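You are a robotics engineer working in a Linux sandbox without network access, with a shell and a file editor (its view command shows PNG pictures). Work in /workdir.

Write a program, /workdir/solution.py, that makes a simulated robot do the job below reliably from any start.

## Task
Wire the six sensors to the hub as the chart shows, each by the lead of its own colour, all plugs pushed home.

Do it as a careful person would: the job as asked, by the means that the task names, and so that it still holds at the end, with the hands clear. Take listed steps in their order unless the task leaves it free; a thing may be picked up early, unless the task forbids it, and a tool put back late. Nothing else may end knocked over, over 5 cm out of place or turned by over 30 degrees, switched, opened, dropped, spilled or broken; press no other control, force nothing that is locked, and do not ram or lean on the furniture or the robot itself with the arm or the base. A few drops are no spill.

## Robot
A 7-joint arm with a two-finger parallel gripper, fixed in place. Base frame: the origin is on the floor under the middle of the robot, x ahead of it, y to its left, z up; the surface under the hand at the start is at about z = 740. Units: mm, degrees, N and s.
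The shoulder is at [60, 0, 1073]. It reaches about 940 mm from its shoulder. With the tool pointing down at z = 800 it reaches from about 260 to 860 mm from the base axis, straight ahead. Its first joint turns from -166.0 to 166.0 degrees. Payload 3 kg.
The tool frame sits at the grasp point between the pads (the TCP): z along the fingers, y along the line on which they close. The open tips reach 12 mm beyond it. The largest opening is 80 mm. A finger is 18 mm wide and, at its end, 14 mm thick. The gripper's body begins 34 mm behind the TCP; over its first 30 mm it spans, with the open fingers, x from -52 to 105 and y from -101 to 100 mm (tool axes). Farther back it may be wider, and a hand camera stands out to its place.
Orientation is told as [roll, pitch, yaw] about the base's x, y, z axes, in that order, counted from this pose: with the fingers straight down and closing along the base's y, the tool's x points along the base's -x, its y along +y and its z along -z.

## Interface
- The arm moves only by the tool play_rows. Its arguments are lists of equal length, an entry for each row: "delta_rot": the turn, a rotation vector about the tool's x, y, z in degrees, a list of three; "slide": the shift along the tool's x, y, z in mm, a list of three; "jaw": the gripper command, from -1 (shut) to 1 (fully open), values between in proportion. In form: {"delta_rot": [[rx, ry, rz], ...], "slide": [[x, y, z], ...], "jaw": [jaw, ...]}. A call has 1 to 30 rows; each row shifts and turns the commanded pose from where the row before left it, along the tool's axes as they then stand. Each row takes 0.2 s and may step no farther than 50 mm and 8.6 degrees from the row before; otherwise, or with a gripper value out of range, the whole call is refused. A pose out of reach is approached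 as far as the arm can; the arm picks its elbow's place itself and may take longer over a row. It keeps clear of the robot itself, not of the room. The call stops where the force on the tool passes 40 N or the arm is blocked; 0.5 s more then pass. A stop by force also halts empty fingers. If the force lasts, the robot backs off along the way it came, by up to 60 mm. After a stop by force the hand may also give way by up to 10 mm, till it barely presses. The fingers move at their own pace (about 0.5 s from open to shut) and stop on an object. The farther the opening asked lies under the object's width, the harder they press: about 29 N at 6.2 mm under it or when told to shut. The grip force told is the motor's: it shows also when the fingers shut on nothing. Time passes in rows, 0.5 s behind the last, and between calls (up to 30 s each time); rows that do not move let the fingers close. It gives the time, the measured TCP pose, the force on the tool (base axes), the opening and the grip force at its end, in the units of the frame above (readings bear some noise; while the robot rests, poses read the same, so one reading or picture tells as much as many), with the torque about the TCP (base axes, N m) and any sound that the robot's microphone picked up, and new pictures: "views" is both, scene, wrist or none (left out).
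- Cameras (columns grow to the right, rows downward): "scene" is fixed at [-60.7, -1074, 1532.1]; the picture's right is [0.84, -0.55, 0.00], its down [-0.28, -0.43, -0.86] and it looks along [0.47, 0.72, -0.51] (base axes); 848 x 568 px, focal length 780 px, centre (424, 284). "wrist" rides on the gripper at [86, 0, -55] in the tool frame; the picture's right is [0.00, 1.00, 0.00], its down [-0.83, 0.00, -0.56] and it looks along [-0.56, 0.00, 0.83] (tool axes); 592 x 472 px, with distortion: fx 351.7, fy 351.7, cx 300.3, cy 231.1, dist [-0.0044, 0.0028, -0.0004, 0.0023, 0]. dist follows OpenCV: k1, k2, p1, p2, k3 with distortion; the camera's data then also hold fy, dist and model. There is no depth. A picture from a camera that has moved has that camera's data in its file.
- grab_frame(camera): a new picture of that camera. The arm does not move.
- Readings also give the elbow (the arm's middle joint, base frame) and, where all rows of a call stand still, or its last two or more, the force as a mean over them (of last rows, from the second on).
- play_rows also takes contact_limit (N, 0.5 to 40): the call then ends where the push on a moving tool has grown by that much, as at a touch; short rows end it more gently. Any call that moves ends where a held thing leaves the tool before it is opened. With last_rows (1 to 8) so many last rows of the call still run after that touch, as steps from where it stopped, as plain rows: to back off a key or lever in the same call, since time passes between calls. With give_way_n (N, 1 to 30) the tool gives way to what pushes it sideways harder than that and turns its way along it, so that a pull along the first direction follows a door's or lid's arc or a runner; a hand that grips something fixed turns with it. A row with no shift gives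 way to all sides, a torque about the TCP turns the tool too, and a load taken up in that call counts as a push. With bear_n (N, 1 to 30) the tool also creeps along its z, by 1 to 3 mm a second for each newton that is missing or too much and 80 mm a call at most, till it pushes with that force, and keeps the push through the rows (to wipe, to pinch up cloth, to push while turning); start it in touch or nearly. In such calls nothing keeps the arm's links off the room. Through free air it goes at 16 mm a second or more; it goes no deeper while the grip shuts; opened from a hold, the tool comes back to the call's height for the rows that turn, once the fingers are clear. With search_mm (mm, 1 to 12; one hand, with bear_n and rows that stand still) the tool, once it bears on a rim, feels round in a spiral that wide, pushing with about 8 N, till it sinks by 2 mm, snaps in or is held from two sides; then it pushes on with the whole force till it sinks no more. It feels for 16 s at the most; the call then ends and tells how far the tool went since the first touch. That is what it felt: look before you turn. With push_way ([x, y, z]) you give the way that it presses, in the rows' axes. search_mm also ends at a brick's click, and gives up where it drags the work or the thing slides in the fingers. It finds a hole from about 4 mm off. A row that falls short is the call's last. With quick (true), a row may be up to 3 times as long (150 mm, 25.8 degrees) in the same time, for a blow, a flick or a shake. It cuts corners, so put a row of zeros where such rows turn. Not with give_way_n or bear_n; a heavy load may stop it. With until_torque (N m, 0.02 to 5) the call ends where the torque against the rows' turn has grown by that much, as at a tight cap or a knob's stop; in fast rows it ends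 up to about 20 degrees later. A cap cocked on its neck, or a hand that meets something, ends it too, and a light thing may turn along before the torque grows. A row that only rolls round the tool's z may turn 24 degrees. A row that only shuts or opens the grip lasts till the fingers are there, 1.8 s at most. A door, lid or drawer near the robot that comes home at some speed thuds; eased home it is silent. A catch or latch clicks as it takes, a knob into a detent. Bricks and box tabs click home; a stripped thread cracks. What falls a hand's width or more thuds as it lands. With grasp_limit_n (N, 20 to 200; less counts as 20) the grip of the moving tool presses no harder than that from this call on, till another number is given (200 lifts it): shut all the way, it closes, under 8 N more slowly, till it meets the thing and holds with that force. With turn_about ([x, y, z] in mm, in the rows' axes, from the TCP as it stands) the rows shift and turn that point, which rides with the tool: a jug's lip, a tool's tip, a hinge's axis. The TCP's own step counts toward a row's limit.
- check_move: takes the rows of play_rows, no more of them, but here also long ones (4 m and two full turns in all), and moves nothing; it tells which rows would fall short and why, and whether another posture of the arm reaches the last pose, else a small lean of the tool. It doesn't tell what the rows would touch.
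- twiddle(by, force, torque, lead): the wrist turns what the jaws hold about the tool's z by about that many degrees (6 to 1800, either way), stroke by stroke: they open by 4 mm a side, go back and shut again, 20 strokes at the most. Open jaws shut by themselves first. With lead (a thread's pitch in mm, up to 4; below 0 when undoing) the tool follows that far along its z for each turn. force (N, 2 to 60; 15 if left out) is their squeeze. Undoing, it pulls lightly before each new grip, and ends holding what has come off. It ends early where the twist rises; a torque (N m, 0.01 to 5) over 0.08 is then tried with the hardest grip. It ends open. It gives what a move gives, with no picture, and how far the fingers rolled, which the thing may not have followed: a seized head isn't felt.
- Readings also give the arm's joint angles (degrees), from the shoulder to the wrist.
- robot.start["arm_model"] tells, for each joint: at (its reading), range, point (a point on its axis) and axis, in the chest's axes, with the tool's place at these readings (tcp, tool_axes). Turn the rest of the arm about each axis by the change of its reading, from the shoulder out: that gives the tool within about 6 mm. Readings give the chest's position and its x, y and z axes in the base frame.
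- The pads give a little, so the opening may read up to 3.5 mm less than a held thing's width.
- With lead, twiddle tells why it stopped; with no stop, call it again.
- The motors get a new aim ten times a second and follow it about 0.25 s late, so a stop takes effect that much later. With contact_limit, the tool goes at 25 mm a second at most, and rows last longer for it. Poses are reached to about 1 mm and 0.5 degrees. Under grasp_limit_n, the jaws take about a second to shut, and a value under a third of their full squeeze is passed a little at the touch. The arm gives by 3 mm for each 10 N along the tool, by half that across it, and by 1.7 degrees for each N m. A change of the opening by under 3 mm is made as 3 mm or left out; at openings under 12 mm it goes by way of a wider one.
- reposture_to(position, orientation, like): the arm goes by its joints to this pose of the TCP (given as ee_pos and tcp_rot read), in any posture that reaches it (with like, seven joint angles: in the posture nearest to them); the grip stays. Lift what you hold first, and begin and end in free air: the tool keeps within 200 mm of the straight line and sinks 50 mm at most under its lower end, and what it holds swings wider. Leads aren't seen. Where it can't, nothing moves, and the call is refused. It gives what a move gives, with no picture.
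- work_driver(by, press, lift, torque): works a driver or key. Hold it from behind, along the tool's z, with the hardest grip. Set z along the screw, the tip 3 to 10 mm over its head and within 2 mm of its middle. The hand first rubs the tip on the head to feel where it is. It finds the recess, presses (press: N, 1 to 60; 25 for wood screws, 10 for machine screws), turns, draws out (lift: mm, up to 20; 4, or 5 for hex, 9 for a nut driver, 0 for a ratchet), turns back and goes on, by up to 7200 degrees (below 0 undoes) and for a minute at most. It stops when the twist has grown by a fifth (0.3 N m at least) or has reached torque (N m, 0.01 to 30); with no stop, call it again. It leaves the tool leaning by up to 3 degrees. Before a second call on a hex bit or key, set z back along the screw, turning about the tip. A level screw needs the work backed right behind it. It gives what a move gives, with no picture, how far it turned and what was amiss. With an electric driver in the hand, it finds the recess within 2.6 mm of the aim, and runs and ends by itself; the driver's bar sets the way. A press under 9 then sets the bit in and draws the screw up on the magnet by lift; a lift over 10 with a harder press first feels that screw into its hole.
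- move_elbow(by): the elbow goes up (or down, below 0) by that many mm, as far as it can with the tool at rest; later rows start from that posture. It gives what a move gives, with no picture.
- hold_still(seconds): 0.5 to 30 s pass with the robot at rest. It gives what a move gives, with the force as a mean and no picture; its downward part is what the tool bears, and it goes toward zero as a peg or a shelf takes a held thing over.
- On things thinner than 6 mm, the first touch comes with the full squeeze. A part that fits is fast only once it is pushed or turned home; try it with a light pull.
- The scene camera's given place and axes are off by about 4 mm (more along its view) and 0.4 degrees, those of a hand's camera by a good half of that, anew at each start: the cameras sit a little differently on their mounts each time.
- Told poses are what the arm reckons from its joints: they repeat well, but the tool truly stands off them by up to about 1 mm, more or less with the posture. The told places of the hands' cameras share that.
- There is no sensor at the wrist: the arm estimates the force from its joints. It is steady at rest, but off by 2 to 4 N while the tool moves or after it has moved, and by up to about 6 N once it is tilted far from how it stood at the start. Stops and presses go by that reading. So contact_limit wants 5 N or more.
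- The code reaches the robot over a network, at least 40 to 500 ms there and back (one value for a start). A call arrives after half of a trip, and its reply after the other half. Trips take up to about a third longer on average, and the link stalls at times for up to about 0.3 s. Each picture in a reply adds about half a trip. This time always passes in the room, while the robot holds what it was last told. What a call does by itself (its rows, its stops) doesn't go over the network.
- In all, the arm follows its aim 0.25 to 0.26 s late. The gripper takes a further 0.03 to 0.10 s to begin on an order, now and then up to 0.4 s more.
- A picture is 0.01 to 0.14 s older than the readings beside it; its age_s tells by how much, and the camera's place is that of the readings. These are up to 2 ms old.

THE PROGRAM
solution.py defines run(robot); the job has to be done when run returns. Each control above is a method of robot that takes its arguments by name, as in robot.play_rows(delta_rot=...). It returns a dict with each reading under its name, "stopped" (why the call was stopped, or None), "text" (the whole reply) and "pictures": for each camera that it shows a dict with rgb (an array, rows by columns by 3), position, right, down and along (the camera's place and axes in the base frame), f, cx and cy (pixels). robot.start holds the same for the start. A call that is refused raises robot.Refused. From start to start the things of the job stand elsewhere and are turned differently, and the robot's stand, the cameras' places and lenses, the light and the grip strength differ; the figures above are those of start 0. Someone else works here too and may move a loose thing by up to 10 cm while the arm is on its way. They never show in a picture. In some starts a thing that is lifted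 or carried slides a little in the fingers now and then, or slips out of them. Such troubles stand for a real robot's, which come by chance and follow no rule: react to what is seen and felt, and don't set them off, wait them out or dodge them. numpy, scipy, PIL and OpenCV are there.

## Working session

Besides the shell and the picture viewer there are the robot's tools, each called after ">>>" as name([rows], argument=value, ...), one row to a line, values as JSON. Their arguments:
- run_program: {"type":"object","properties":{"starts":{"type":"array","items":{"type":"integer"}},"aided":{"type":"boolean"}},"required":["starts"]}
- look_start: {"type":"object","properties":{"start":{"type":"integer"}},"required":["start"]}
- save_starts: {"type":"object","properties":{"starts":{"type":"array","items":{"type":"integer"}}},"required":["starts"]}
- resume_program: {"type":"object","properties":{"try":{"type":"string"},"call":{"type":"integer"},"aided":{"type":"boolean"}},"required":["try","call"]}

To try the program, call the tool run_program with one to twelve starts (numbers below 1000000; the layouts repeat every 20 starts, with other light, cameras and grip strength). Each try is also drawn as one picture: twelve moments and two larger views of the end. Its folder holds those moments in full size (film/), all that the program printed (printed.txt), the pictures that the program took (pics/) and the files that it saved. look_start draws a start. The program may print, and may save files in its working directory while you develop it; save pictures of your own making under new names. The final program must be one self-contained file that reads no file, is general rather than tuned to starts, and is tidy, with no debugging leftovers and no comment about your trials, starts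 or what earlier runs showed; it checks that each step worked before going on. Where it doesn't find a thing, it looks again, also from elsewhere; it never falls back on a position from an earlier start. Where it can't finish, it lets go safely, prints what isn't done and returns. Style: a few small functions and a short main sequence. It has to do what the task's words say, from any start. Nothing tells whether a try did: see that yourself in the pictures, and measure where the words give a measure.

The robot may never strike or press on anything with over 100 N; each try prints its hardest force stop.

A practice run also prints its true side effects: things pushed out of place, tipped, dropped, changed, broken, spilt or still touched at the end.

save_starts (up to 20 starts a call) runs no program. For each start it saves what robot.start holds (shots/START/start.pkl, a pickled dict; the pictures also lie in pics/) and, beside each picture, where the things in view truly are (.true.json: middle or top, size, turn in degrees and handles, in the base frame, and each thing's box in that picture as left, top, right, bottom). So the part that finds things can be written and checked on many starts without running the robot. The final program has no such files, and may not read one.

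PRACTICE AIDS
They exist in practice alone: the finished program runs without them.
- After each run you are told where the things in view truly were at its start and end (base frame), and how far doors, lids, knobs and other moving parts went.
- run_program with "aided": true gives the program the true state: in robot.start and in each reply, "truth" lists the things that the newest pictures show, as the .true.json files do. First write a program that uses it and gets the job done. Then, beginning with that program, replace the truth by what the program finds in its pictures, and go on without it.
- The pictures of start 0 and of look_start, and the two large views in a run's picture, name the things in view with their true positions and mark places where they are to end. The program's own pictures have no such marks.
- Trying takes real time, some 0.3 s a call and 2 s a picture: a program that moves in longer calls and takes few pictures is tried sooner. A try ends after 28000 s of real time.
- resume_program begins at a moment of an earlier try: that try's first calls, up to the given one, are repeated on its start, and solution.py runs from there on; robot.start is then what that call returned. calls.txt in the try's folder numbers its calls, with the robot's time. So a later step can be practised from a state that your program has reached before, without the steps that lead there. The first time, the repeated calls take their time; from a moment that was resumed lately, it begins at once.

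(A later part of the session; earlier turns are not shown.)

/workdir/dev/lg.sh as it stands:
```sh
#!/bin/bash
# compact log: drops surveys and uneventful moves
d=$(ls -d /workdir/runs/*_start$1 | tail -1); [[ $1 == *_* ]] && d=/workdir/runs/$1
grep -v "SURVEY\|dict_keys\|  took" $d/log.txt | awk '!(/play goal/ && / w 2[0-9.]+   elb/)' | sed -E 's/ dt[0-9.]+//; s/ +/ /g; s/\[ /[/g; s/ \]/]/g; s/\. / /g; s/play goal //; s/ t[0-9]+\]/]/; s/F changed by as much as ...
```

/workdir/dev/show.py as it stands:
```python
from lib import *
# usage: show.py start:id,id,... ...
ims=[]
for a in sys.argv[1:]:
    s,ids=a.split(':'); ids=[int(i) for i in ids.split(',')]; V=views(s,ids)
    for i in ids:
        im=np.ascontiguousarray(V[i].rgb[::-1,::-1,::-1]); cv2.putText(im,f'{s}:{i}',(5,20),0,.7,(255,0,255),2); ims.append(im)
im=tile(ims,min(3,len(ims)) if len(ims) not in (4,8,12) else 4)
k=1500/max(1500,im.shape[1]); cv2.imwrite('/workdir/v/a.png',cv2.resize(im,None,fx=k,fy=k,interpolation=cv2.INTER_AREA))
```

```bash
cd /workdir && dev/lg.sh 4 190 | sed -n 90,175p
```

```text
[210] site v99 white[-96.7 -129.4 8.1] h60.6 p-1.7 q0.85 TRUE d[-1 -1.1 -0.7] h59 t89 7 4697 99
[210] grip cost19.4 [-101.1 -130.5 15.1 50.6 17.3 0.] 31 True [-24.1 -29.4 1.5]
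[212] [-101.1 -130.5 15.1 50.6 17.3 0.] off [-0.7 -0.7 0.3 0 0.1 -0.1] F [-0.5 -2.8 -0.4] w 31.6 elb 1113 
[214] [-137.7 -174.9 78 50.6 17.3 0.] off [0.1 -0.1 -0.2 0.1 0.1 0.] F [-0.3 -0.8 -2.4] w 14.2 pop elb 1146 
[216] held v103 white[-46.2 -255.8 38.5] h0.2 p-9.1 q0.50 exp d [-0 0.3 3.5] h0.2 p0.2 TRUE d[-1.3 0.1 2.] h4 t93 w 14.2
[218] [-28.5 -254.7 52.9 -0 28.3 0.] off [-3.4 -0.9 -0.3 -0.3 -0.4 0.3] F [-13.8 1.5 -0.5] w 14.2 elb 1108 
[220] [-33.3 -255 52.9 -0.1 28.3 0.1] off [3.7 2 -6.3 -1.9 -2.3 0.1] F [-5 -0.6 -0.5] w 14.2 row 3: it sank and bears again, or is held from two sides; the c elb 1116 
[220] SEARCH [1.7 -6.3] -6.5
[221] [-15.6 -253 46.6 -0 28.3 0.] off [-12.8 -1.8 -3 0 -0.9 0.3] F [-4.3 0.4 2.2] w 14.1 row 10: LIM t elb 1110 
[224] held v104 white[-45.3 -253.2 35.] h-0.0 p-2.5 q0.42 exp d [-0 -0.3 1.5] h-0.0 p0.2 TRUE d[-2.9 -0.4 3.4] h23 t107 w 14.1
[225] [-88 -243.2 78 -0 24 0.] off [-0.1 -0.1 0 -0 0.1 -0.2] F [-0.1 -1.3 0.2] w 14.1 elb 1163 
[226] [-78 -243.2 19.8 -0 24 0.] off [1.8 -0.2 2.1 0 0.3 -0.3] F [2.1 -1.6 3.] w 13.9 elb 1127 
[228] LAID white [-114 -243.1 102.8 0 24.1 -0.1]
[228] >> the white plug sits askew in the fingers.
[234] [16 315 120 0 0 0.] off [-0 -116.1 1.7 -0.4 -0.1 -1.5] F [0.2 -1.2 0.2] w 72.0 row 4: F passed its limit at 58 N (the readi elb 1219 
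[235] [16 198.9 121.7 -0.4 -0.1 -1.5] off [-0.2 -2.6 -0.4 -0.3 -0.2 0.2] F [-1.5 -7.6 0.2] w 78.1 elb 1219 
[237] UNTWIST [46.4, -26.8, 1.8, 150.5, 0.7, 56.3, 2.4]
[238] [16 315 120 0 0 0.] off [-6 -1.3 3.9 -0.2 -0.6 -0.3] F [-2.6 -2.2 1.1] w 79.6 row 11: F passed its limit at 40 N (the read elb 1289 
[239] SEATS v111 o-335:-0.2 g-19:-0.5 w19:-0.4 b57:-0.4 r95:-0.2 r175:-0.5 g255:-0.6 b335:-0.7
[242] JOB yellow[-32.6 -226.9 7.4] h-12.9 p-0.0 q0.93 -> -95
[245] site v115 yellow[-33.8 -226.7 8.4] h-12.2 p-2.7 q0.94 TRUE d[-1.7 0 -1.] h-13 t87 27 4046 117
[245] grip cost16.2 [-95.1 -210.5 15.4 -20.7 20 0.] 16 False [0 0 1.5]
[247] [-95.1 -210.5 15.4 -20.7 20 0.] off [0.3 0.4 -0.4 -0 0 -0.1] F [-0.4 -0.1 0.6] w 15.9 elb 1238 
[250] [-149.2 -135.7 78 0 19.9 0.] off [-0.3 -0.2 0.1 -0 0.1 0.] F [-1.2 -0.8 -0.9] w 3.3 elb 1317 
[251] [-143.7 -135.7 19.3 0 19.9 0.] off [-0.3 0.2 -0 -0.1 0.1 0.] F [1.5 -1.3 -0.6] w 3.3 elb 1277 
[253] LAID yellow [-174.2 -135.6 102.9 -0.1 20 0.]
[256] JOB white[-59.1 -241 7.4] h3.1 p0.0 q0.89 -> -255
[259] site v122 white[-60.2 -240.7 7.8] h3.2 p-1.0 q0.94 TRUE d[-2.2 -0.1 -0.4] h3 t90 30 5159 90
[259] grip cost6.3 [-66.5 -241.1 15.2 3.2 18 0.] 28 True [8 0.5 1.5]
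[265] held v126 white[-46.1 -255.3 41.8] h0.0 p2.1 q0.66 exp d [0 0 0.] h0.0 p-0.0 TRUE d[-2.2 0.4 -0.4] h4 t92 w 13.9
[268] [-14.9 -255 50.3 -0 16.9 0.] off [-6.7 -0.1 0.3 0.2 -0.2 0.1] F [-19.6 4.9 4.6] w 13.9 snap elb 1199 
[269] HOME white -255
[274] JOB yellow[-183.1 -349 7.4] h-69.8 p0.0 q0.96 -> -175
[277] site v130 yellow[-183.7 -348.9 7.8] h-69.3 p-0.1 q0.98 TRUE d[-1.7 0.6 -0.4] h-70 t90 31 4303 81
[277] grip cost1.8 [-185 -345.5 15.3 -69.3 18.9 0.] 28 True [2.8 -7.5 1.5]
[283] held v134 yellow[-46.4 -175.5 41.8] h-0.1 p2.2 q0.74 exp d [-0 0 0.4] h-0.1 p0.0 TRUE d[-1.8 -0.3 -0.4] h-0 t90 w 13.9
[286] [-11.8 -175 50.6 -0 16.9 0.] off [-6.6 0.1 -0.3 0.1 -0.5 0.2] F [-22.3 4.6 4.9] w 13.9 snap elb 1217 
[287] HOME yellow -175
[292] JOB yellow[-71.4 -140.4 7.4] h-5.0 p-0.0 q0.98 -> -95
[295] site v138 yellow[-73 -139.3 8.6] h-5.2 p-3.0 q0.96 TRUE d[-2.1 0.3 -1.2] h-4 t88 29 5463 90
[295] grip cost1.8 [-78.4 -135.8 15 -5.2 16 0.] 28 True [8 -0.7 1.5]
[301] held v142 yellow[-45.8 -94.2 40.3] h0.2 p3.9 q0.86 exp d [-0 0.3 1.2] h0.2 p0.0 TRUE d[-1.6 -0.3 -0.9] h-1 t93 w 14.1
[304] [-13.8 -94.7 49 0 15 0.] off [-7.1 0.1 0 0.3 -0 -0.1] F [-25.7 3.8 6.1] w 14.1 snap elb 1210 
[305] HOME yellow -95
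[310] >> no loose plug is in sight.
[311] [16 315 120 0 0 0.] off [-3.3 -2.2 2.8 -0.3 -0.8 -0.7] F [-1.1 0.1 1.6] w 80.0 row 9: F passed its limit at 40 N (the readi elb 1266 
[313] [16 155 120 0 0 0.] off [-4.3 149.5 3.1 -0.2 -0.5 -0.5] F [-1.5 -0.4 -0.3] w 80.0 row 2: F passed its limit at 40 N (the readi elb 1269 
[316] UNTWIST [61.3, -23.1, 1.9, 147.5, 1.0, 55.7, 17.6]
[321] SEATS v152 o-335:0.2 w-255:-0.2 y-175:-0.3 y-95:-0.4 g-19:-0.3 w19:-0.2 b57:-0.2 r95:0.1 r175:-0.1 g255:-0.0 b335:-0.1
[324] >> no loose plug is in sight.
[330] SEATS v161 o-335:0.0 w-255:-0.4 y-175:-0.3 y-95:-0.6 g-19:-0.5 w19:-0.8 b57:-0.8 r95:-0.2 r175:-0.4 g255:-0.4 b335:-0.6
[333] >> no loose plug is in sight.
[339] SEATS v170 o-335:-0.1 w-255:-0.6 y-175:-0.7 y-95:-0.9 g-19:-0.4 w19:-0.3 b57:-0.4 r95:0.0 r175:-0.3 g255:-0.4 b335:-0.6
[342] >> no loose plug is in sight.
[343] [16 315 120 0 0 0.] off [-8.5 -3.2 3.7 -0.2 -0.8 -0.3] F [-0.4 -0.9 1.2] w 80.0 row 5: F passed its limit at 40 N (the readi elb 1276 
[345] [16 155 120 0 0 0.] off [-3.9 66.7 0.9 0.2 -0.4 0.2] F [-1.7 4.4 -1.9] w 80.0 row 4: F passed its limit at 40 N (the readi elb 1281 
[348] UNTWIST [50.2, -26.5, 1.3, 150.3, 0.9, 56.1, 5.9]
[353] SEATS v180 o-335:-0.1 w-255:-0.5 y-175:-0.3 y-95:-0.4 g-19:-0.3 w19:-0.3 b57:-0.3 r95:-0.1 r175:-0.3 g255:-0.3 b335:-0.5
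[356] >> no loose plug is in sight.
[362] SEATS v189 o-335:-0.1 w-255:-0.6 y-175:-0.5 y-95:-0.8 g-19:-0.6 w19:-0.3 b57:-0.4 r95:-0.3 r175:-0.6 g255:-0.4 b335:-0.6
[365] >> no loose plug is in sight.
[371] SEATS v198 o-335:-0.2 w-255:-0.6 y-175:-0.3 y-95:-0.5 g-19:-0.6 w19:-0.3 b57:-0.4 r95:-0.3 r175:-0.6 g255:-0.4 b335:-0.6
[374] >> no loose plug is in sight.
[375] [16 315 120 0 0 0.] off [-6.5 -1.9 3.9 -0.2 -0.9 -0.3] F [-1 -0.6 -1.2] w 80.0 row 9: F passed its limit at 40 N (the readi elb 1281 
[377] [16 155 120 0 0 0.] off [-6.2 139.3 4 -0.1 -0.6 0.] F [-2.2 -0.9 -0.7] w 80.0 row 2: F passed its limit at 40 N (the readi elb 1284 
[380] UNTWIST [59.9, -23.8, 2.0, 148.0, 0.8, 55.5, 16.4]
[385] SEATS v208 o-335:0.2 w-255:-0.1 y-175:-0.4 y-95:-0.6 g-19:-0.3 w19:-0.5 b57:-0.6 r95:-0.2 r175:-0.5 g255:-0.5 b335:-0.6
[388] >> no loose plug is in sight.
[394] SEATS v217 o-335:-0.1 w-255:-0.5 y-175:-0.4 y-95:-0.7 g-19:-0.6 w19:-0.2 b57:-0.4 r95:-0.4 r175:-0.7 g255:-0.4 b335:-0.6
[397] JOB orange[-63.1 -192.3 7.4] h-175.4 p-0.1 q0.56 -> -57
[401] >> the orange plug is not where it was seen.
[407] SEATS v229 o-335:-0.1 w-255:-0.6 y-175:-0.4 y-95:-0.7 g-19:-0.5 w19:-0.3 b57:-0.4 r95:0.0 r175:-0.2 g255:-0.4 b335:-0.6
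[410] >> no loose plug is in sight.
[416] [16 315 120 0 0 0.] off [-0.1 -115.9 1.1 -0.9 -0.1 -1.2] F [-5.2 -4.9 1.1] w 72.5 row 4: F passed its limit at 58 N (the readi elb 1282 
[419] UNTWIST [47.1, -26.9, 1.1, 150.7, 0.4, 56.0, 2.7]
[420] [16 315 120 0 0 0.] off [-7.4 -2.8 4.1 -0.5 -0.5 -0.1] F [-1.9 -0.4 1.5] w 80.0 row 11: F passed its limit at 40 N (the read elb 1290 
[421] SEATS v239 o-335:-0.2 w-255:-0.5 y-175:-0.5 y-95:-0.7 g-19:-0.2 w19:-0.6 b57:-0.7 r95:-0.1 r175:-0.3 g255:-0.5 b335:-0.7
[424] >> no loose plug is in sight.
[430] SEATS v248 o-335:-0.3 w-255:-0.7 y-175:-0.2 y-95:-0.5 g-19:-0.6 w19:-0.7 b57:-0.8 r95:-0.3 r175:-0.6 g255:-0.6 b335:-0.8
[433] >> no loose plug is in sight.
[439] SEATS v257 o-335:0.0 w-255:-0.4 y-175:-0.2 y-95:-0.5 g-19:-0.5 w19:-0.2 b57:-0.3 r95:-0.3 r175:-0.5 g255:-0.6 b335:-0.8
[442] >> no loose plug is in sight.
[448] [16 315 120 0 0 0.] off [-1.2 -117.6 1.4 -0.7 0.2 -0.8] F [-2.3 -1.3 -0.6] w 72.5 row 4: F passed its limit at 43 N (the readi elb 1289 
[449] [14.8 197.4 121.4 -0.7 0.2 -0.8] off [-0.1 -1.7 -0.1 -0.1 -0 0.] F [-3.8 -6.6 0.] w 78.8 elb 1289 
[451] UNTWIST [46.7, -27.0, 1.2, 150.7, 0.7, 56.3, 2.2]
[452] [16 315 120 0 0 0.] off [0.3 -0.2 3.3 -0.7 0.1 -0.8] F [-9.1 0.9 9.4] w 80.0 elb 1285 
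```

View /workdir/runs/013_start4/film.png

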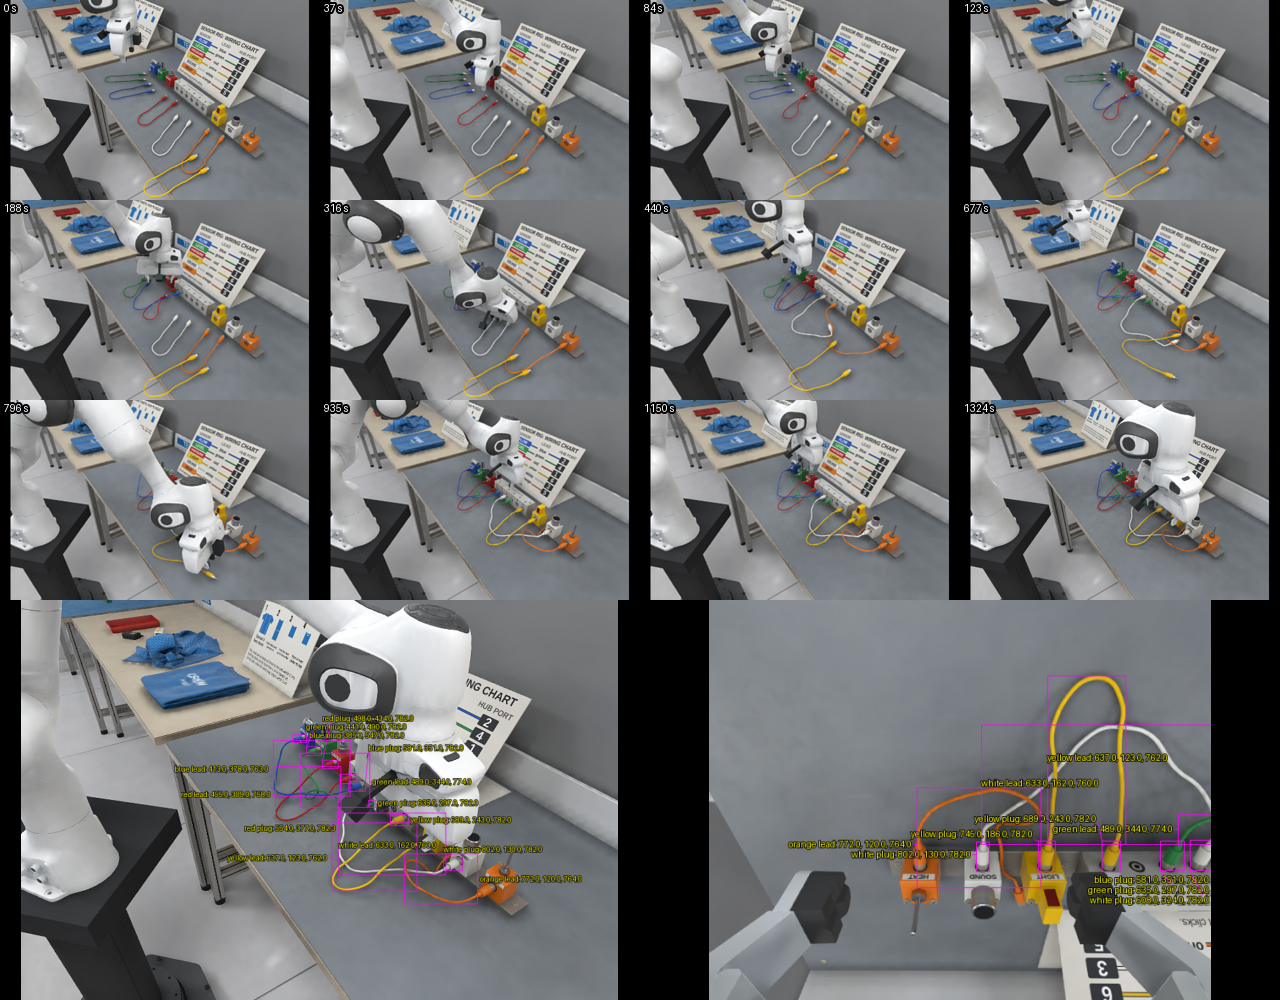

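```bash
cd /workdir && dev/lg.sh 33 150 | grep -v "^\[[0-9]*\] \[" | sed -n 40,110p; echo; dev/lg.sh 33 150 | grep -n "pop"
```

```text
[139] grip cost0.6 [-144.6 -324.8 15.2 13.9 18.5 0.] 28 True [0 0 1.5]
[145] held v92 yellow[-45.9 -174.8 42.7] h-0.0 p1.7 q0.56 exp d [0 -0 -0.4] h-0.0 p0.1 TRUE d[-1 0.4 -0.7] h-0 t91 w 13.9
[149] HOME yellow -175
[154] JOB blue[-125.9 151.3 7.4] h-38.3 p-0.1 q0.96 -> 57
[157] site v96 blue[-125.8 151.1 7.5] h-38.8 p-1.0 q0.97 TRUE d[-0.8 0.5 0.5] h-39 t90 30 4705 45
[157] grip cost2.2 [-133.2 157.1 15.2 -38.8 18 0.] 28 True [-6.2 5 1.5]
[163] held v100 blue[-46.1 57.5 42.5] h-0.0 p1.1 q0.87 exp d [-0 -0.6 -0.1] h-0.0 p-0.0 TRUE d[-0.7 0.1 -0.5] h-0 t92 w 13.9
[167] HOME blue 57
[172] JOB green[-128.7 377.1 7.4] h-21.8 p0.0 q0.98 -> 255
[175] site v104 green[-128.6 377.2 7.5] h-21.6 p-0.6 q0.98 TRUE d[-0.7 0.8 -0.5] h-21 t90 28 3001 54
[175] grip cost0.0 [-134.8 379.6 15.2 -21.6 18.4 0.] 28 True [0 0 1.5]
[181] held v108 green[-46 255.4 42.8] h0.2 p2.1 q0.65 exp d [-0 -0 -1.2] h0.2 p-0.1 TRUE d[-1.4 0.9 0.2] h-0 t91 w 13.9
[185] HOME green 255
[190] JOB orange[-46.2 -173.2 7.4] h-17.7 p-0.0 q0.98 -> -57
[193] site v112 orange[-46.1 -172.6 7.4] h-17.0 p0.4 q0.89 29 5618 81
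[193] grip cost21.0 [-52.6 -170.6 15.3 -17 19.4 0.] 28 True [9.3 30.6 18.]
[197] >> the fingers met something beside the orange plug.
[206] UNTWIST [51.0, -8.1, 2.2, 132.8, 0.7, 55.3, 7.8]
[208] SEATS v122 y-175:1.5 w19:0.1 b57:-0.3 r175:-0.6 g255:-1.1 b335:-0.7
[215] PUSHED yellow -175
[218] JOB orange[-47.6 -172.4 7.4] h-17.7 p-0.0 q0.74 -> -57
[221] site v126 orange[-46 -172.8 7.6] h-16.7 p-0.9 q0.93 30 6330 81
[221] grip cost38.2 [-203.1 -129.8 15.4 12.1 20 0.] 26 False [-15.6 -3.3 1.5]
[225] >> the fingers met something beside the orange plug.
[231] SEATS v135 y-175:-0.3 w19:0.2 b57:-0.4 r175:-0.8 g255:-0.6 b335:-0.5
[234] JOB orange[-44 -175.9 7.4] h-26.1 p-0.0 q0.72 -> -57
[237] site v139 orange[-45 -173 7.6] h-18.4 p-3.5 q0.89 34 4944 81
[237] grip cost17.3 [-84.6 -160.4 13.9 -16.6 6 0.] 16 False [4.6 15.3 18.]
[245] LAID orange [-130.6 -224.8 102.9 -0 6 0.]
[248] JOB orange[-75.6 -257.6 7.4] h-28.4 p-0.0 q0.98 -> -57
[251] site v146 orange[-76.6 -257.9 9.7] h-29.9 p4.3 q0.98 26 5144 72
[251] grip cost25.1 [-176.3 -206 13.9 -24.7 6 0.] 16 False [-5.6 15 18.]
[259] LAID orange [-212 -234.3 103 -0.1 6 0.1]
[262] JOB orange[-78.7 -221.9 7.4] h16.8 p-0.1 q0.87 -> -335
[265] site v153 orange[-79.3 -222.1 8.5] h18.2 p-4.7 q0.89 27 4906 81
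[265] grip cost18.3 [-190.7 -269.5 14.3 20 6 0.] 16 False [0 0 1.5]
[273] LAID orange [-299.1 -240.7 102.7 0.1 5.9 0.]
[276] JOB yellow[-115.9 -282.3 7.4] h-82.8 p-0.1 q0.97 -> -95
[279] site v160 yellow[-116.4 -282.1 8.2] h-81.4 p-4.9 q0.98 TRUE d[-0.5 1 0.8] h-82 t86 30 4778 72
[279] grip cost2.9 [-116.8 -279.5 14.8 -81.4 14.1 0.] 28 True [2.4 -15.8 18.]
[285] held v164 yellow[-46.2 -94.4 42.4] h-0.0 p2.8 q0.83 exp d [0 -0.6 -1.1] h-0.0 p0.1 TRUE d[0 -0.1 -0.4] h-0 t92 w 14.0
[289] HOME yellow -95
[294] JOB orange[-95.5 -217.3 7.4] h11.9 p-0.0 q0.98 -> -335
[297] site v168 orange[-95.8 -216.3 7.6] h12.6 p-0.5 q0.99 28 4817 81
[297] grip cost0.0 [-102.2 -217.7 15.2 12.6 18.5 0.] 28 True [0 0 1.5]
[303] held v172 orange[-46.1 -333.8 42.9] h0.0 p2.2 q0.55 exp d [0 -0.6 -0.4] h0.0 p-0.0 w 14.0
[307] SEARCH [0.5 0.3] 0.4
[309] HOME orange -335
[314] JOB white[-102.3 -102.2 7.4] h-29.1 p0.0 q0.95 -> -255
[317] site v176 white[-102.5 -101.6 7.6] h-28.5 p0.0 q0.97 TRUE d[-1 0.8 0.4] h-28 t90 31 6244 81
[317] grip cost17.5 [-188.9 -48.2 13.9 -46.2 6 0.] 16 False [0 0 1.5]
[325] LAID white [-222.9 -58.7 102.9 0.2 6 0.2]
[328] JOB white[-109.6 -69.4 7.4] h1.8 p0.0 q1.00 -> -255
[331] site v183 white[-109.6 -68.8 7.5] h2.1 p0.3 q0.96 TRUE d[-0.9 0.6 0.5] h2 t90 28 6063 72
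[331] grip cost1.0 [-116.3 -69.1 15.3 2.1 19.3 0.] 28 True [-8 -0.3 1.5]
[337] held v187 white[-46.4 -254.3 45.8] h0.0 p11.5 q0.52 exp d [0 -0.6 -3.1] h0.0 p0.1 TRUE d[-1.3 0 -2.8] h-0 t89 w 14.0
[341] LAID white [-107.4 -254.9 102.9 0.1 19.3 0.1]
[341] >> the white plug sits askew in the fingers.
[350] UNTWIST [51.4, -8.2, 1.9, 132.9, 0.5, 55.2, 7.9]
[352] SEATS v194 o-335:-0.2 y-175:0.5 y-95:-0.1 w19:0.1 b57:-0.3 r175:-0.7 g255:-1.0 b335:-1.0
[355] JOB green[-117 297.3 7.4] h73.6 p-0.1 q0.77 -> -19
[358] site v198 green[-117.1 297.8 7.8] h72.9 p-1.0 q0.85 TRUE d[-1 -0.5 0.2] h74 t90 34 4221 81
[358] grip cost18.9 [-197.2 205.7 13.9 3 6 0.] 16 False [0 0 1.5]
[366] LAID green [-236.7 233.6 102.9 -0.1 5.9 0.]
[369] JOB green[-99.2 265.6 7.4] h22.3 p-0.0 q0.90 -> -19
[372] site v205 green[-99.3 266 7.9] h24.0 p-0.3 q0.84 TRUE d[-1.1 0.9 0.1] h23 t90 34 4740 81
[372] grip cost22.6 [-195.8 230.7 13.9 -0 6 0.] 16 False [0 0 1.5]
[380] LAID green [-204 221.2 103.1 0 5.9 -0.1]
[383] JOB green[-96.6 251.2 7.4] h20.4 p-0.0 q0.85 -> -19
[386] site v212 green[-96.6 252.2 7.7] h22.6 p-1.4 q0.95 TRUE d[-1 0.6 0.3] h23 t90 34 5529 81
[386] grip cost7.1 [-98.6 248.5 15.2 12.6 17.6 0.] 31 True [7 -31.2 18.]

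32:[82] [-22.6 19.6 49.4 -0 18.7 0.] off [-0 -0.6 -0.4 0.2 -0.3 0.] F [-0 -1 2.1] w 22.9 pop elb 1222 
```

View /workdir/runs/013_start33/film.png

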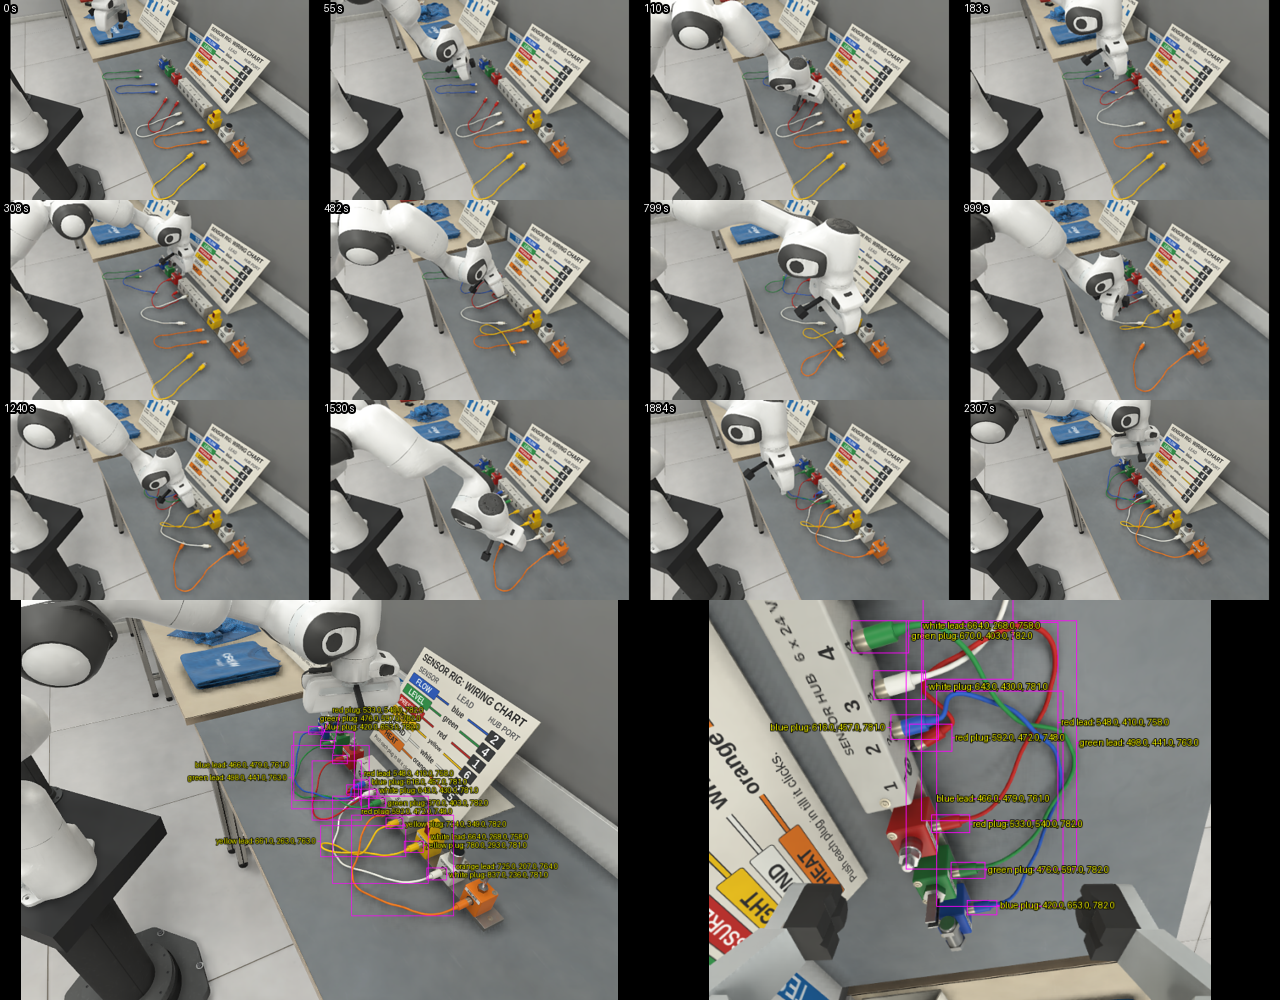

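```bash
cd /workdir && for s in 4 7 9 12 14 16 18 19 22 30 33 37; do echo "== $s  calls $(tail -1 runs/013_start$s/calls.txt | cut -c1-40) LAID $(grep -c LAID runs/013_start$s/log.txt)"; dev/lg.sh $s 140 | awk '/JOB|grip cost/{k[$2]=$0} /held|HOME|LAID|SEATS|SEARCH/{l=$2} /grip cost/{l="grip"} / pop/{print k["JOB"]; print k["grip"]; print "   after " l ": " $0}' ; done
```

```text
== 4  calls 514 1323.9 s play_rows LAID 4
[207] JOB white[-95.3 -128.8 7.4] h60.8 p-0.0 q0.82 -> -255
[210] grip cost19.4 [-101.1 -130.5 15.1 50.6 17.3 0.] 31 True [-24.1 -29.4 1.5]
   after grip: [214] [-137.7 -174.9 78 50.6 17.3 0.] off [0.1 -0.1 -0.2 0.1 0.1 0.] F [-0.3 -0.8 -2.4] w 14.2 pop elb 1146 
== 7  calls 262 670.5 s play_rows LAID 2
== 9  calls 563 1726.7 s play_rows LAID 13
[372] JOB red[-34.5 147.4 7.4] h-25.8 p-0.1 q1.00 -> 175
[375] grip cost19.0 [-72.6 166.6 20.7 1.3 -8 0.] 26 False [8 0.2 1.5]
   after LAID: [384] [-204 280 275 0 0 0.] off [0.2 -0.5 0.4 -0.2 -0.3 0.1] F [0.2 -0.8 -2.4] w 80.0 pop, thud elb 1328 
== 12  calls 288 907.9 s play_rows LAID 3
== 14  calls 346 961.0 s play_rows LAID 6
== 16  calls 413 1134.1 s play_rows LAID 8
== 18  calls 1315 3539.1 s play_rows LAID 20
[324] JOB yellow[-44.5 -115.9 7.4] h-37.5 p-0.1 q0.97 -> -175
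[327] grip cost21.2 [-118.9 -88.1 32.9 -3.3 6 0.] 16 False [0 0 1.5]
   after grip: [332] [-145.7 -92.2 78 0 6.2 0.] off [22 4.6 -0.1 -2.1 -0.3 0.] F [-0.6 0.6 -0.7] w 5.2 row 3: LIM th pop elb 1295 
[479] JOB orange[-110.9 -229.4 7.4] h-64.2 p-0.0 q0.94 -> -57
[482] grip cost18.2 [-117.9 -222.4 15 -53.5 16.1 0.] 31 True [-15.5 20.9 1.5]
   after grip: [487] [-66 -57 83 -0 19.1 0.] off [-0.6 -0.2 0.3 -0.1 0.3 0.1] F [-0.6 -0.1 -0.9] w 13.7 pop elb 1313 
[804] JOB white[-32.8 -182.7 7.4] h-108.1 p-0.1 q0.73 -> -255
[807] grip cost155.7 [-43.9 -64.3 42.2 -12 20 0.] 34 False [-25.4 5.4 1.5]
   after grip: [811] [-82.1 -56.1 78 -12 20 0.] off [-0.9 0.9 -0.9 -0.1 0.1 0.] F [1.1 0.9 -1.4] w 5.2 pop elb 1315 
[854] JOB orange[-116.2 -100 7.4] h-76.3 p-0.3 q0.75 -> -57
[857] grip cost13.8 [-121.2 -99 32 -76.2 21 0.] 28 True [-9.1 36.9 1.5]
   after HOME: [869] [-50.1 -56.5 103 0.1 26.3 0.1] off [-0.5 0.5 -0.9 0.1 0.1 0.1] F [-0.9 -0.4 0.2] w 22.9 pop elb 1307 
[854] JOB orange[-116.2 -100 7.4] h-76.3 p-0.3 q0.75 -> -57
[857] grip cost13.8 [-121.2 -99 32 -76.2 21 0.] 28 True [-9.1 36.9 1.5]
   after HOME: [870] [-4 -295 120 0 0 0.] off [-0.5 -0 -0.7 -0 -0.1 -0.1] F [-1.3 -0 0.4] w 79.8 pop elb 1196 
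== 19  calls 316 867.7 s play_rows LAID 4
== 22  calls 250 659.2 s play_rows LAID 1
== 30  calls 335 904.9 s play_rows LAID 5
== 33  calls 799 2306.9 s play_rows LAID 7
[65] JOB white[-43.1 88.8 7.4] h-1.1 p0.0 q0.95 -> 19
[68] grip cost21.3 [-64.6 84.2 34.1 -12.7 16.4 0.] 31 True [-37.1 8.3 1.5]
   after HOME: [82] [-22.6 19.6 49.4 -0 18.7 0.] off [-0 -0.6 -0.4 0.2 -0.3 0.] F [-0 -1 2.1] w 22.9 pop elb 1222 
== 37  calls 296 787.1 s play_rows LAID 4
```

```bash
cd /workdir && for s in 4 7 9 12 14 16 18 19 22 30 33 37; do echo "== $s"; grep ">>" runs/013_start$s/log.txt | sed -E 's/.*>> (Trying again: )?//' | sort | uniq -c | sort -rn | head -8; done
```

```text
== 4
     17 no loose plug is in sight.
      1 the white plug sits askew in the fingers.
      1 the orange plug is not where it was seen.
      1 The wiring is not finished: no loose plug is in sight.
      1 The orange lead is not plugged into the hub.
== 7
      1 All six sensors are wired.
== 9
      1 the white plug sits askew in the fingers.
      1 the red plug sits askew in the fingers.
      1 the orange plug sits askew in the fingers.
      1 the green plug was not caught squarely.
      1 the fingers met something beside the blue plug.
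      1 All six sensors are wired.
== 12
      1 the yellow plug sits askew in the fingers.
      1 All six sensors are wired.
== 14
      1 All six sensors are wired.
== 16
      1 the red plug was not caught squarely.
      1 the green plug sits askew in the fingers.
      1 All six sensors are wired.
== 18
     17 the white plug cannot be reached.
      9 no loose plug is in sight.
      6 the white plug is not where it was seen.
      3 the yellow plug is not where it was seen.
      2 the white plug was not caught squarely.
      2 the orange plug was not caught squarely.
      1 the yellow plug sits askew in the fingers.
      1 the fingers met something beside the white plug.
== 19
      1 the orange plug was not caught squarely.
      1 All six sensors are wired.
== 22
      1 All six sensors are wired.
== 30
      1 All six sensors are wired.
== 33
     24 the red plug cannot be reached.
      2 the fingers met something beside the orange plug.
      1 the white plug sits askew in the fingers.
      1 the red plug was not caught squarely.
      1 The wiring is not finished: the red plug cannot be reached.
      1 The red lead is not plugged into the hub.
== 37
      1 All six sensors are wired.
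```

```bash
cd /workdir && for s in 4 9 12 16 18 33; do echo "== $s"; dev/lg.sh $s 170 | awk '/JOB/{b=""} /site v|grip cost|held|SEARCH/{b=b "\n" $0} /askew/{print b}' ; done; dev/lg.sh 33 170 | sed -n 20,36p
```

```text
== 4

[210] site v99 white[-96.7 -129.4 8.1] h60.6 p-1.7 q0.85 TRUE d[-1 -1.1 -0.7] h59 t89 7 4697 99
[210] grip cost19.4 [-101.1 -130.5 15.1 50.6 17.3 0.] 31 True [-24.1 -29.4 1.5]
[216] held v103 white[-46.2 -255.8 38.5] h0.2 p-9.1 q0.50 exp d [-0 0.3 3.5] h0.2 p0.2 TRUE d[-1.3 0.1 2.] h4 t93 w 14.2
[220] [-33.3 -255 52.9 -0.1 28.3 0.1] off [3.7 2 -6.3 -1.9 -2.3 0.1] F [-5 -0.6 -0.5] w 14.2 row 3: it sank and bears again, or is held from two sides; the c elb 1116 
[220] SEARCH [1.7 -6.3] -6.5
[224] held v104 white[-45.3 -253.2 35.] h-0.0 p-2.5 q0.42 exp d [-0 -0.3 1.5] h-0.0 p0.2 TRUE d[-2.9 -0.4 3.4] h23 t107 w 14.1
== 9

[50] site v29 white[-68.9 -102.6 7.9] h-6.7 p-0.3 q0.97 TRUE d[0.6 0.4 0.3] h-7 t90 28 4049 45
[50] grip cost0.0 [-75.4 -101.8 15.2 -6.7 18.7 0.] 28 True [0 0 1.5]
[56] held v33 white[-46.3 -255.3 46.2] h-0.2 p12.4 q0.55 exp d [-0 0.3 -3.6] h-0.2 p-0.1 TRUE d[0.6 0.3 -4.] h-1 t91 w 14.0

[174] site v89 orange[-163.3 -116.8 8.4] h-35.1 p-1.7 q0.84 30 4834 63
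[174] grip cost16.5 [-167.8 -112.8 15.1 -55.1 17.3 0.] 35 True [21.7 -31.2 1.5]
[180] held v93 orange[-46.2 -57 45.9] h0.0 p-0.0 q0.75 exp d [-0 0.3 -4.] h0.0 p-0.0 w 13.7
[184] SEARCH [1.3 -2.2] -5.4
[188] held v94 orange[-45.6 -55.1 37.] h0.2 p14.0 q0.73 exp d [0 0 2.4] h0.2 p-0.1 w 13.7

[275] site v135 red[-58.5 96 9.2] h-36.4 p-6.1 q0.92 TRUE d[0.1 1.2 -0.] h-36 t85 27 6456 81
[275] grip cost19.5 [-66.8 98.2 14.7 -26.4 12.9 0.] 31 True [-21.3 -43 18.]
[282] held v139 red[-46.1 174.6 42.] h0.2 p5.0 q0.63 exp d [-0 0.3 -0.1] h0.2 p0.1 TRUE d[0.5 0.3 -0.8] h-0 t91 w 14.0
[286] SEARCH [0 4.6] -3.0
[290] held v140 red[-46.4 174.6 49.] h-0.2 p12.1 q0.39 exp d [-0 -0.3 -2.6] h-0.2 p-0.4 TRUE d[-14.1 -0.4 -6.9] h-2 t82 w 14.0
== 12

[222] site v107 yellow[-146.1 -359.1 7.2] h-2.5 p-1.2 q0.99 TRUE d[-1 0.1 -1.1] h-3 t90 34 3622 99
[222] grip cost0.0 [-152.6 -358.8 15.2 -2.5 17.8 0.] 28 True [0 0 1.5]
[228] held v111 yellow[-45.9 -175.4 38.5] h-0.0 p5.7 q0.70 exp d [-0 0.3 3.7] h-0.0 p0.3 TRUE d[-0.5 0.1 -0.4] h-0 t94 w 13.1
== 16

[258] site v127 green[-98.2 382.4 8.] h62.6 p0.3 q0.99 TRUE d[0.1 -0.3 -0.7] h63 t90 33 3454 72
[258] grip cost1.1 [-101.6 376.8 15.3 52.6 19.3 0.] 31 True [0 0 1.5]
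[264] held v131 green[-46.3 -20 40.9] h-0.1 p-0.8 q0.77 exp d [-0 0.9 0.3] h-0.1 p0.2 TRUE d[0.9 1.1 -0.5] h-0 t89 w 13.9
[268] SEARCH [-1.2 5.2] -4.4
[272] held v132 green[-46.4 -19.2 43.9] h-0.1 p-1.8 q0.43 exp d [0 -0.3 2.6] h-0.1 p-0.1 TRUE d[-11 1 -0.6] h-4 t61 w 14.1
[280] held v133 green[-46.9 -19.3 44.6] h-0.2 p16.9 q0.43 exp d [0 -0 -2.6] h-0.2 p0.0 TRUE d[-12.7 0.4 -4.3] h-8 t43 w 13.9
== 18

[216] site v105 yellow[-169.4 -356.7 9.3] h-34.6 p-1.3 q0.98 TRUE d[-1 1.9 -2.3] h-35 t90 28 6406 117
[216] grip cost0.0 [-174.2 -353.4 15.2 -34.6 17.7 0.] 28 True [0 0 1.5]
[222] held v109 yellow[-46.2 -175.2 42.3] h-0.1 p4.1 q0.75 exp d [0 0.3 -0.6] h-0.1 p0.3 TRUE d[-0.7 0.9 -2.4] h-1 t92 w 14.1
[228] held v110 yellow[-45.9 -176 41.4] h0.1 p8.1 q0.75 exp d [0 0.3 1.] h0.1 p-0.0 TRUE d[-3.8 1.7 -1.4] h-1 t94 w 14.1
== 33

[331] site v183 white[-109.6 -68.8 7.5] h2.1 p0.3 q0.96 TRUE d[-0.9 0.6 0.5] h2 t90 28 6063 72
[331] grip cost1.0 [-116.3 -69.1 15.3 2.1 19.3 0.] 28 True [-8 -0.3 1.5]
[337] held v187 white[-46.4 -254.3 45.8] h0.0 p11.5 q0.52 exp d [0 -0.6 -3.1] h0.0 p0.1 TRUE d[-1.3 0 -2.8] h-0 t89 w 14.0
[59] [-18.4 94.7 49.2 0 15.4 0.] off [-5.5 0.1 0.3 0.3 -0.4 -0.] F [-18.6 -0.2 7.6] w 13.9 snap elb 1227 
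[60] HOME red 95
[65] JOB white[-43.1 88.8 7.4] h-1.1 p0.0 q0.95 -> 19
[68] site v37 white[-58.6 83.5 26.8] h-2.7 p-2.6 q0.78 TRUE d[-0.9 0.9 0.2] h-3 t88 14 4261 36
[68] grip cost21.3 [-64.6 84.2 34.1 -12.7 16.4 0.] 31 True [-37.1 8.3 1.5]
[70] [-64.6 84.2 34.1 -12.7 16.4 0.] off [-0.7 0.2 -0.2 0.1 -0.1 0.] F [0.2 -1.9 2.8] w 31.1 elb 1235 
[74] held v41 white[-46.2 19 42.] h0.1 p-0.1 q0.78 exp d [0 0 0.] h0.1 p-0.1 TRUE d[-1.3 1.1 -1.] h-0 t89 w 13.8
[77] [-28.3 19 48.5 -0 18.9 0.] off [-2.9 0.6 -0 0.2 0 0.2] F [-13 4.5 4.9] w 13.8 elb 1227 
[79] [-33.3 19.1 48.2 0.1 18.9 0.1] off [3.5 0.7 1.3 -1.5 -1.6 -1.] F [-6.8 1 5.3] w 13.8 row 3: it sank and bears again, or is held from two sides; the c elb 1225 
[79] SEARCH [0.8 1.] -7.0
[80] [-15.4 19.8 49.5 -0 18.9 0.] off [-7 -0.9 -0.2 0 -1.1 0.1] F [-29.7 1 7.3] w 13.8 snap elb 1220 
[81] HOME white 19
[82] [-22.6 19.6 49.4 -0 18.7 0.] off [-0 -0.6 -0.4 0.2 -0.3 0.] F [-0 -1 2.1] w 22.9 pop elb 1222 
[89] SEATS v47 w19:0.1 r175:-1.4 b335:-1.2
[92] JOB red[-21.1 97.7 7.4] h14.0 p-0.0 q0.97 -> 95
[95] site v51 red[-21 98 7.5] h13.8 p-0.1 q0.96 TRUE d[-1 -0.2 -0.5] h14 t90 3 4693 36
[96] >> the red plug cannot be reached.
```

View /workdir/runs/013_start18/film.png

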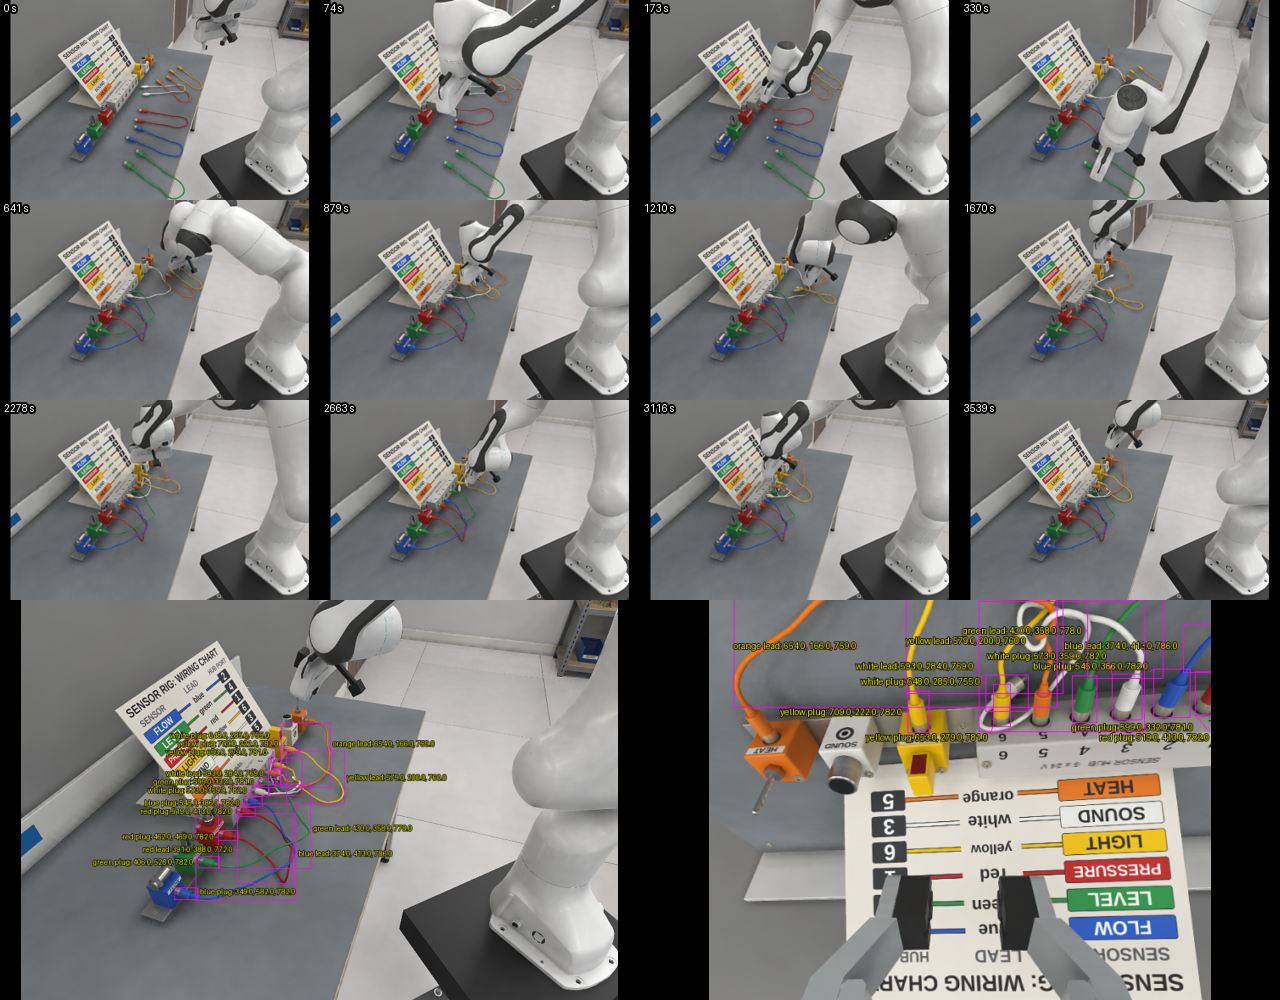

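```bash
cd /workdir && grep -E "SURVEY|JOB|grip dt|HOME|LAID|>>| pop" runs/013_start18/log.txt | sed -E 's/ dt[0-9.]+//; s/ +/ /g; s/\[ /[/g; s/ \]/]/g; s/\. / /g; s/^\[[0-9]+ t[0-9]+\] //; s/(SURVEY v[0-9]+).*/\1/; s/ p-?[0-9.]+ q[0-9.]+//; s/\.[0-9]//g; s/play goal.*pop.*/POP/; s/Trying again: //' | awk '/SURVEY/{printf "\n%s", $2; next}{printf " | %s",$0}' | sed -E 's/ (True|False) \[[^]]*\]/ \1/; s/JOB //; s/grip //' | head -42 | cut -c1-200
```

```text
v12 | red[-102 61 7] h7 -> 95 | cost0 [-108 61 15 7 17 0.] 28 True | HOME red 95
v20 | white[-38 -112 7] h26 -> -255 | cost1 [-44 -114 15 16 18 0.] 31 True | HOME white -255
v28 | white[-71 -55 7] h23 -> 19 | cost0 [-77 -57 15 24 19 0.] 28 True | HOME white 19
v36 | blue[-125 167 7] h-6 -> 57 | cost0 [-131 168 15 -6 16 0.] 28 True | HOME blue 57
v44 | red[-111 126 7] h0 -> 175 | cost0 [-117 128 15 1 17 0.] 28 True | HOME red 175
v52 | blue[-115 239 7] h46 -> 335 | cost0 [-120 235 15 47 19 0.] 28 True | HOME blue 335
v60 | green[-162 341 7] h-18 -> 255 | cost0 [-168 343 15 -17 17 0.] 28 True | HOME green 255
v68 | green[-189 252 7] h-49 -> -19 | cost0 [-193 258 15 -50 18 0.] 28 True | HOME green -19
v76 | orange[-111 -230 7] h-60 -> -57 | cost21 [-195 -130 13 -9 6 0.] 26 False | LAID orange [-221 -152 103 -0 5 0.]
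v83 | orange[-110 -225 7] h-58 -> -57 | cost23 [-194 -143 14 -18 -8 0.] 16 False | LAID orange [-188 -156 102 -0 -8 -0]
v90 | orange[-107 -227 7] h-59 -> -57 | cost28 [-196 -147 13 -13 6 0.] 16 False | LAID orange [-212 -156 103 0 5 0]
v97 | orange[-108 -226 7] h-59 -> -57 | cost33 [-193 -144 14 -15 -8 0.] 16 False | LAID orange [-187 -151 102 0 -8 -0.]
v104 | yellow[-169 -357 7] h-35 -> -175 | cost0 [-174 -353 15 -34 17 0.] 28 True | LAID yellow [-100 -155 102 -0 15 0.] | >> the yellow plug sits askew in the fingers.
v120 | yellow[-140 -313 7] h-60 -> -95 | cost0 [-143 -307 15 -59 19 0.] 28 True | HOME yellow -95
v128 | orange[-132 -253 7] h-29 -> -335 | cost15 [-177 -227 13 -27 6 0.] 16 False | LAID orange [-230 -248 102 -0 6 -0.]
v135 | orange[-169 -255 7] h-3 -> -335 | cost0 [-175 -254 15 -2 18 0.] 28 True | HOME orange -335
v143 | yellow[-61 -136 7] h-52 -> -175 | cost16 [-121 -87 31 -11 -8 0.] 16 False | LAID yellow [-114 -90 102 -7 -7 -0]
v150 | yellow[-44 -115 7] h-37 -> -175 | cost21 [-118 -88 32 -3 6 0.] 16 False | POP | LAID yellow [-126 -87 102 -2 5 -0]
v163 | yellow[-18 -94 7] h5 -> -175 | cost25 [-72 -99 15 -7 6 0.] 16 False | LAID yellow [-129 -106 103 0 5 -0.]
v170 | yellow[-84 -108 7] h-4 -> -95 | cost14 [-125 -106 14 4 -8 0.] 16 False | LAID yellow [-108 -132 102 0 -8 -0.]
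v177 | yellow[-78 -135 7] h-3 -> -95 | cost19 [-120 -133 19 1 6 0.] 16 False | LAID yellow [-130 -132 103 -0 6 0.]
v184 | yellow[-78 -135 7] h-6 -> -95 | cost24 [-120 -133 16 2 6 0.] 16 False | LAID yellow [-150 -121 103 0 5 0.]
v191 | yellow[-99 -125 7] h-7 -> -95 | cost29 [-140 -123 16 -0 6 0.] 16 False | LAID yellow [-170 -123 102 0 6 0]
v198 | yellow[-121 -125 7] h-7 -> -95 | cost35 [-191 -120 15 -9 6 0.] 16 False | LAID yellow [-138 -159 102 -0 6 -0]
v205 | yellow[-60 -170 7] h-9 -> -95 | cost34 [-100 -168 16 5 -8 0.] 16 False | LAID yellow [-108 -133 103 -0 -8 0]
v212 | yellow[-79 -138 7] h-1 -> -95 | cost34 [-120 -141 17 11 6 0.] 16 False | LAID yellow [-150 -124 102 -0 6 -0]
v219 | orange[-106 -226 7] h-64 -> -57 | cost12 [-115 -219 17 -52 20 0.] 31 True | >> the orange plug was not caught squarely.
v233 | orange[-110 -229 7] h-64 -> -57 | cost18 [-117 -222 15 -53 16 0.] 31 True | POP | HOME orange -57
v247 | white[-38 -220 7] h-115 -> -255 | >> the white plug cannot be reached.
v260 | white[-38 -220 7] h-114 -> -255 | >> the white plug cannot be reached.
v272 | white[-37 -222 7] h-122 -> -255 | >> the white plug cannot be reached.
v284 | white[-37 -215 7] h-113 -> -255 | >> the white plug cannot be reached.
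v297 | white[-37 -221 7] h-120 -> -255 | >> the white plug cannot be reached.
v309 | white[-40 -221 7] h-117 -> -255 | >> the white plug cannot be reached.
v321 | white[-38 -219 7] h-114 -> -255 | >> the white plug cannot be reached.
v334 | yellow[-150 -38 7] h163 -> -175 | >> the yellow plug is not where it was seen.
v346 | yellow[-161 -36 7] h168 -> -175 | >> the yellow plug is not where it was seen.
v358 | yellow[-153 -37 7] h162 -> -175 | >> the yellow plug is not where it was seen.
v371 | yellow[-79 -94 7] h-53 -> -95 | cost41 [-183 -17 13 -31 6 0.] 16 False | LAID yellow [-306 -82 103 0 5 0]
v378 | yellow[-167 -45 7] h50 -> -175 | cost20 [-172 -44 20 54 3 0.] 31 True | HOME yellow -175
v386 | white[-37 -218 7] h-113 -> -255 | >> the white plug cannot be reached.
```

```bash
cd /workdir && python3 dev/show.py 18:11,78,85,129,145,152,165,186,221 
```

```text
(no output)
```

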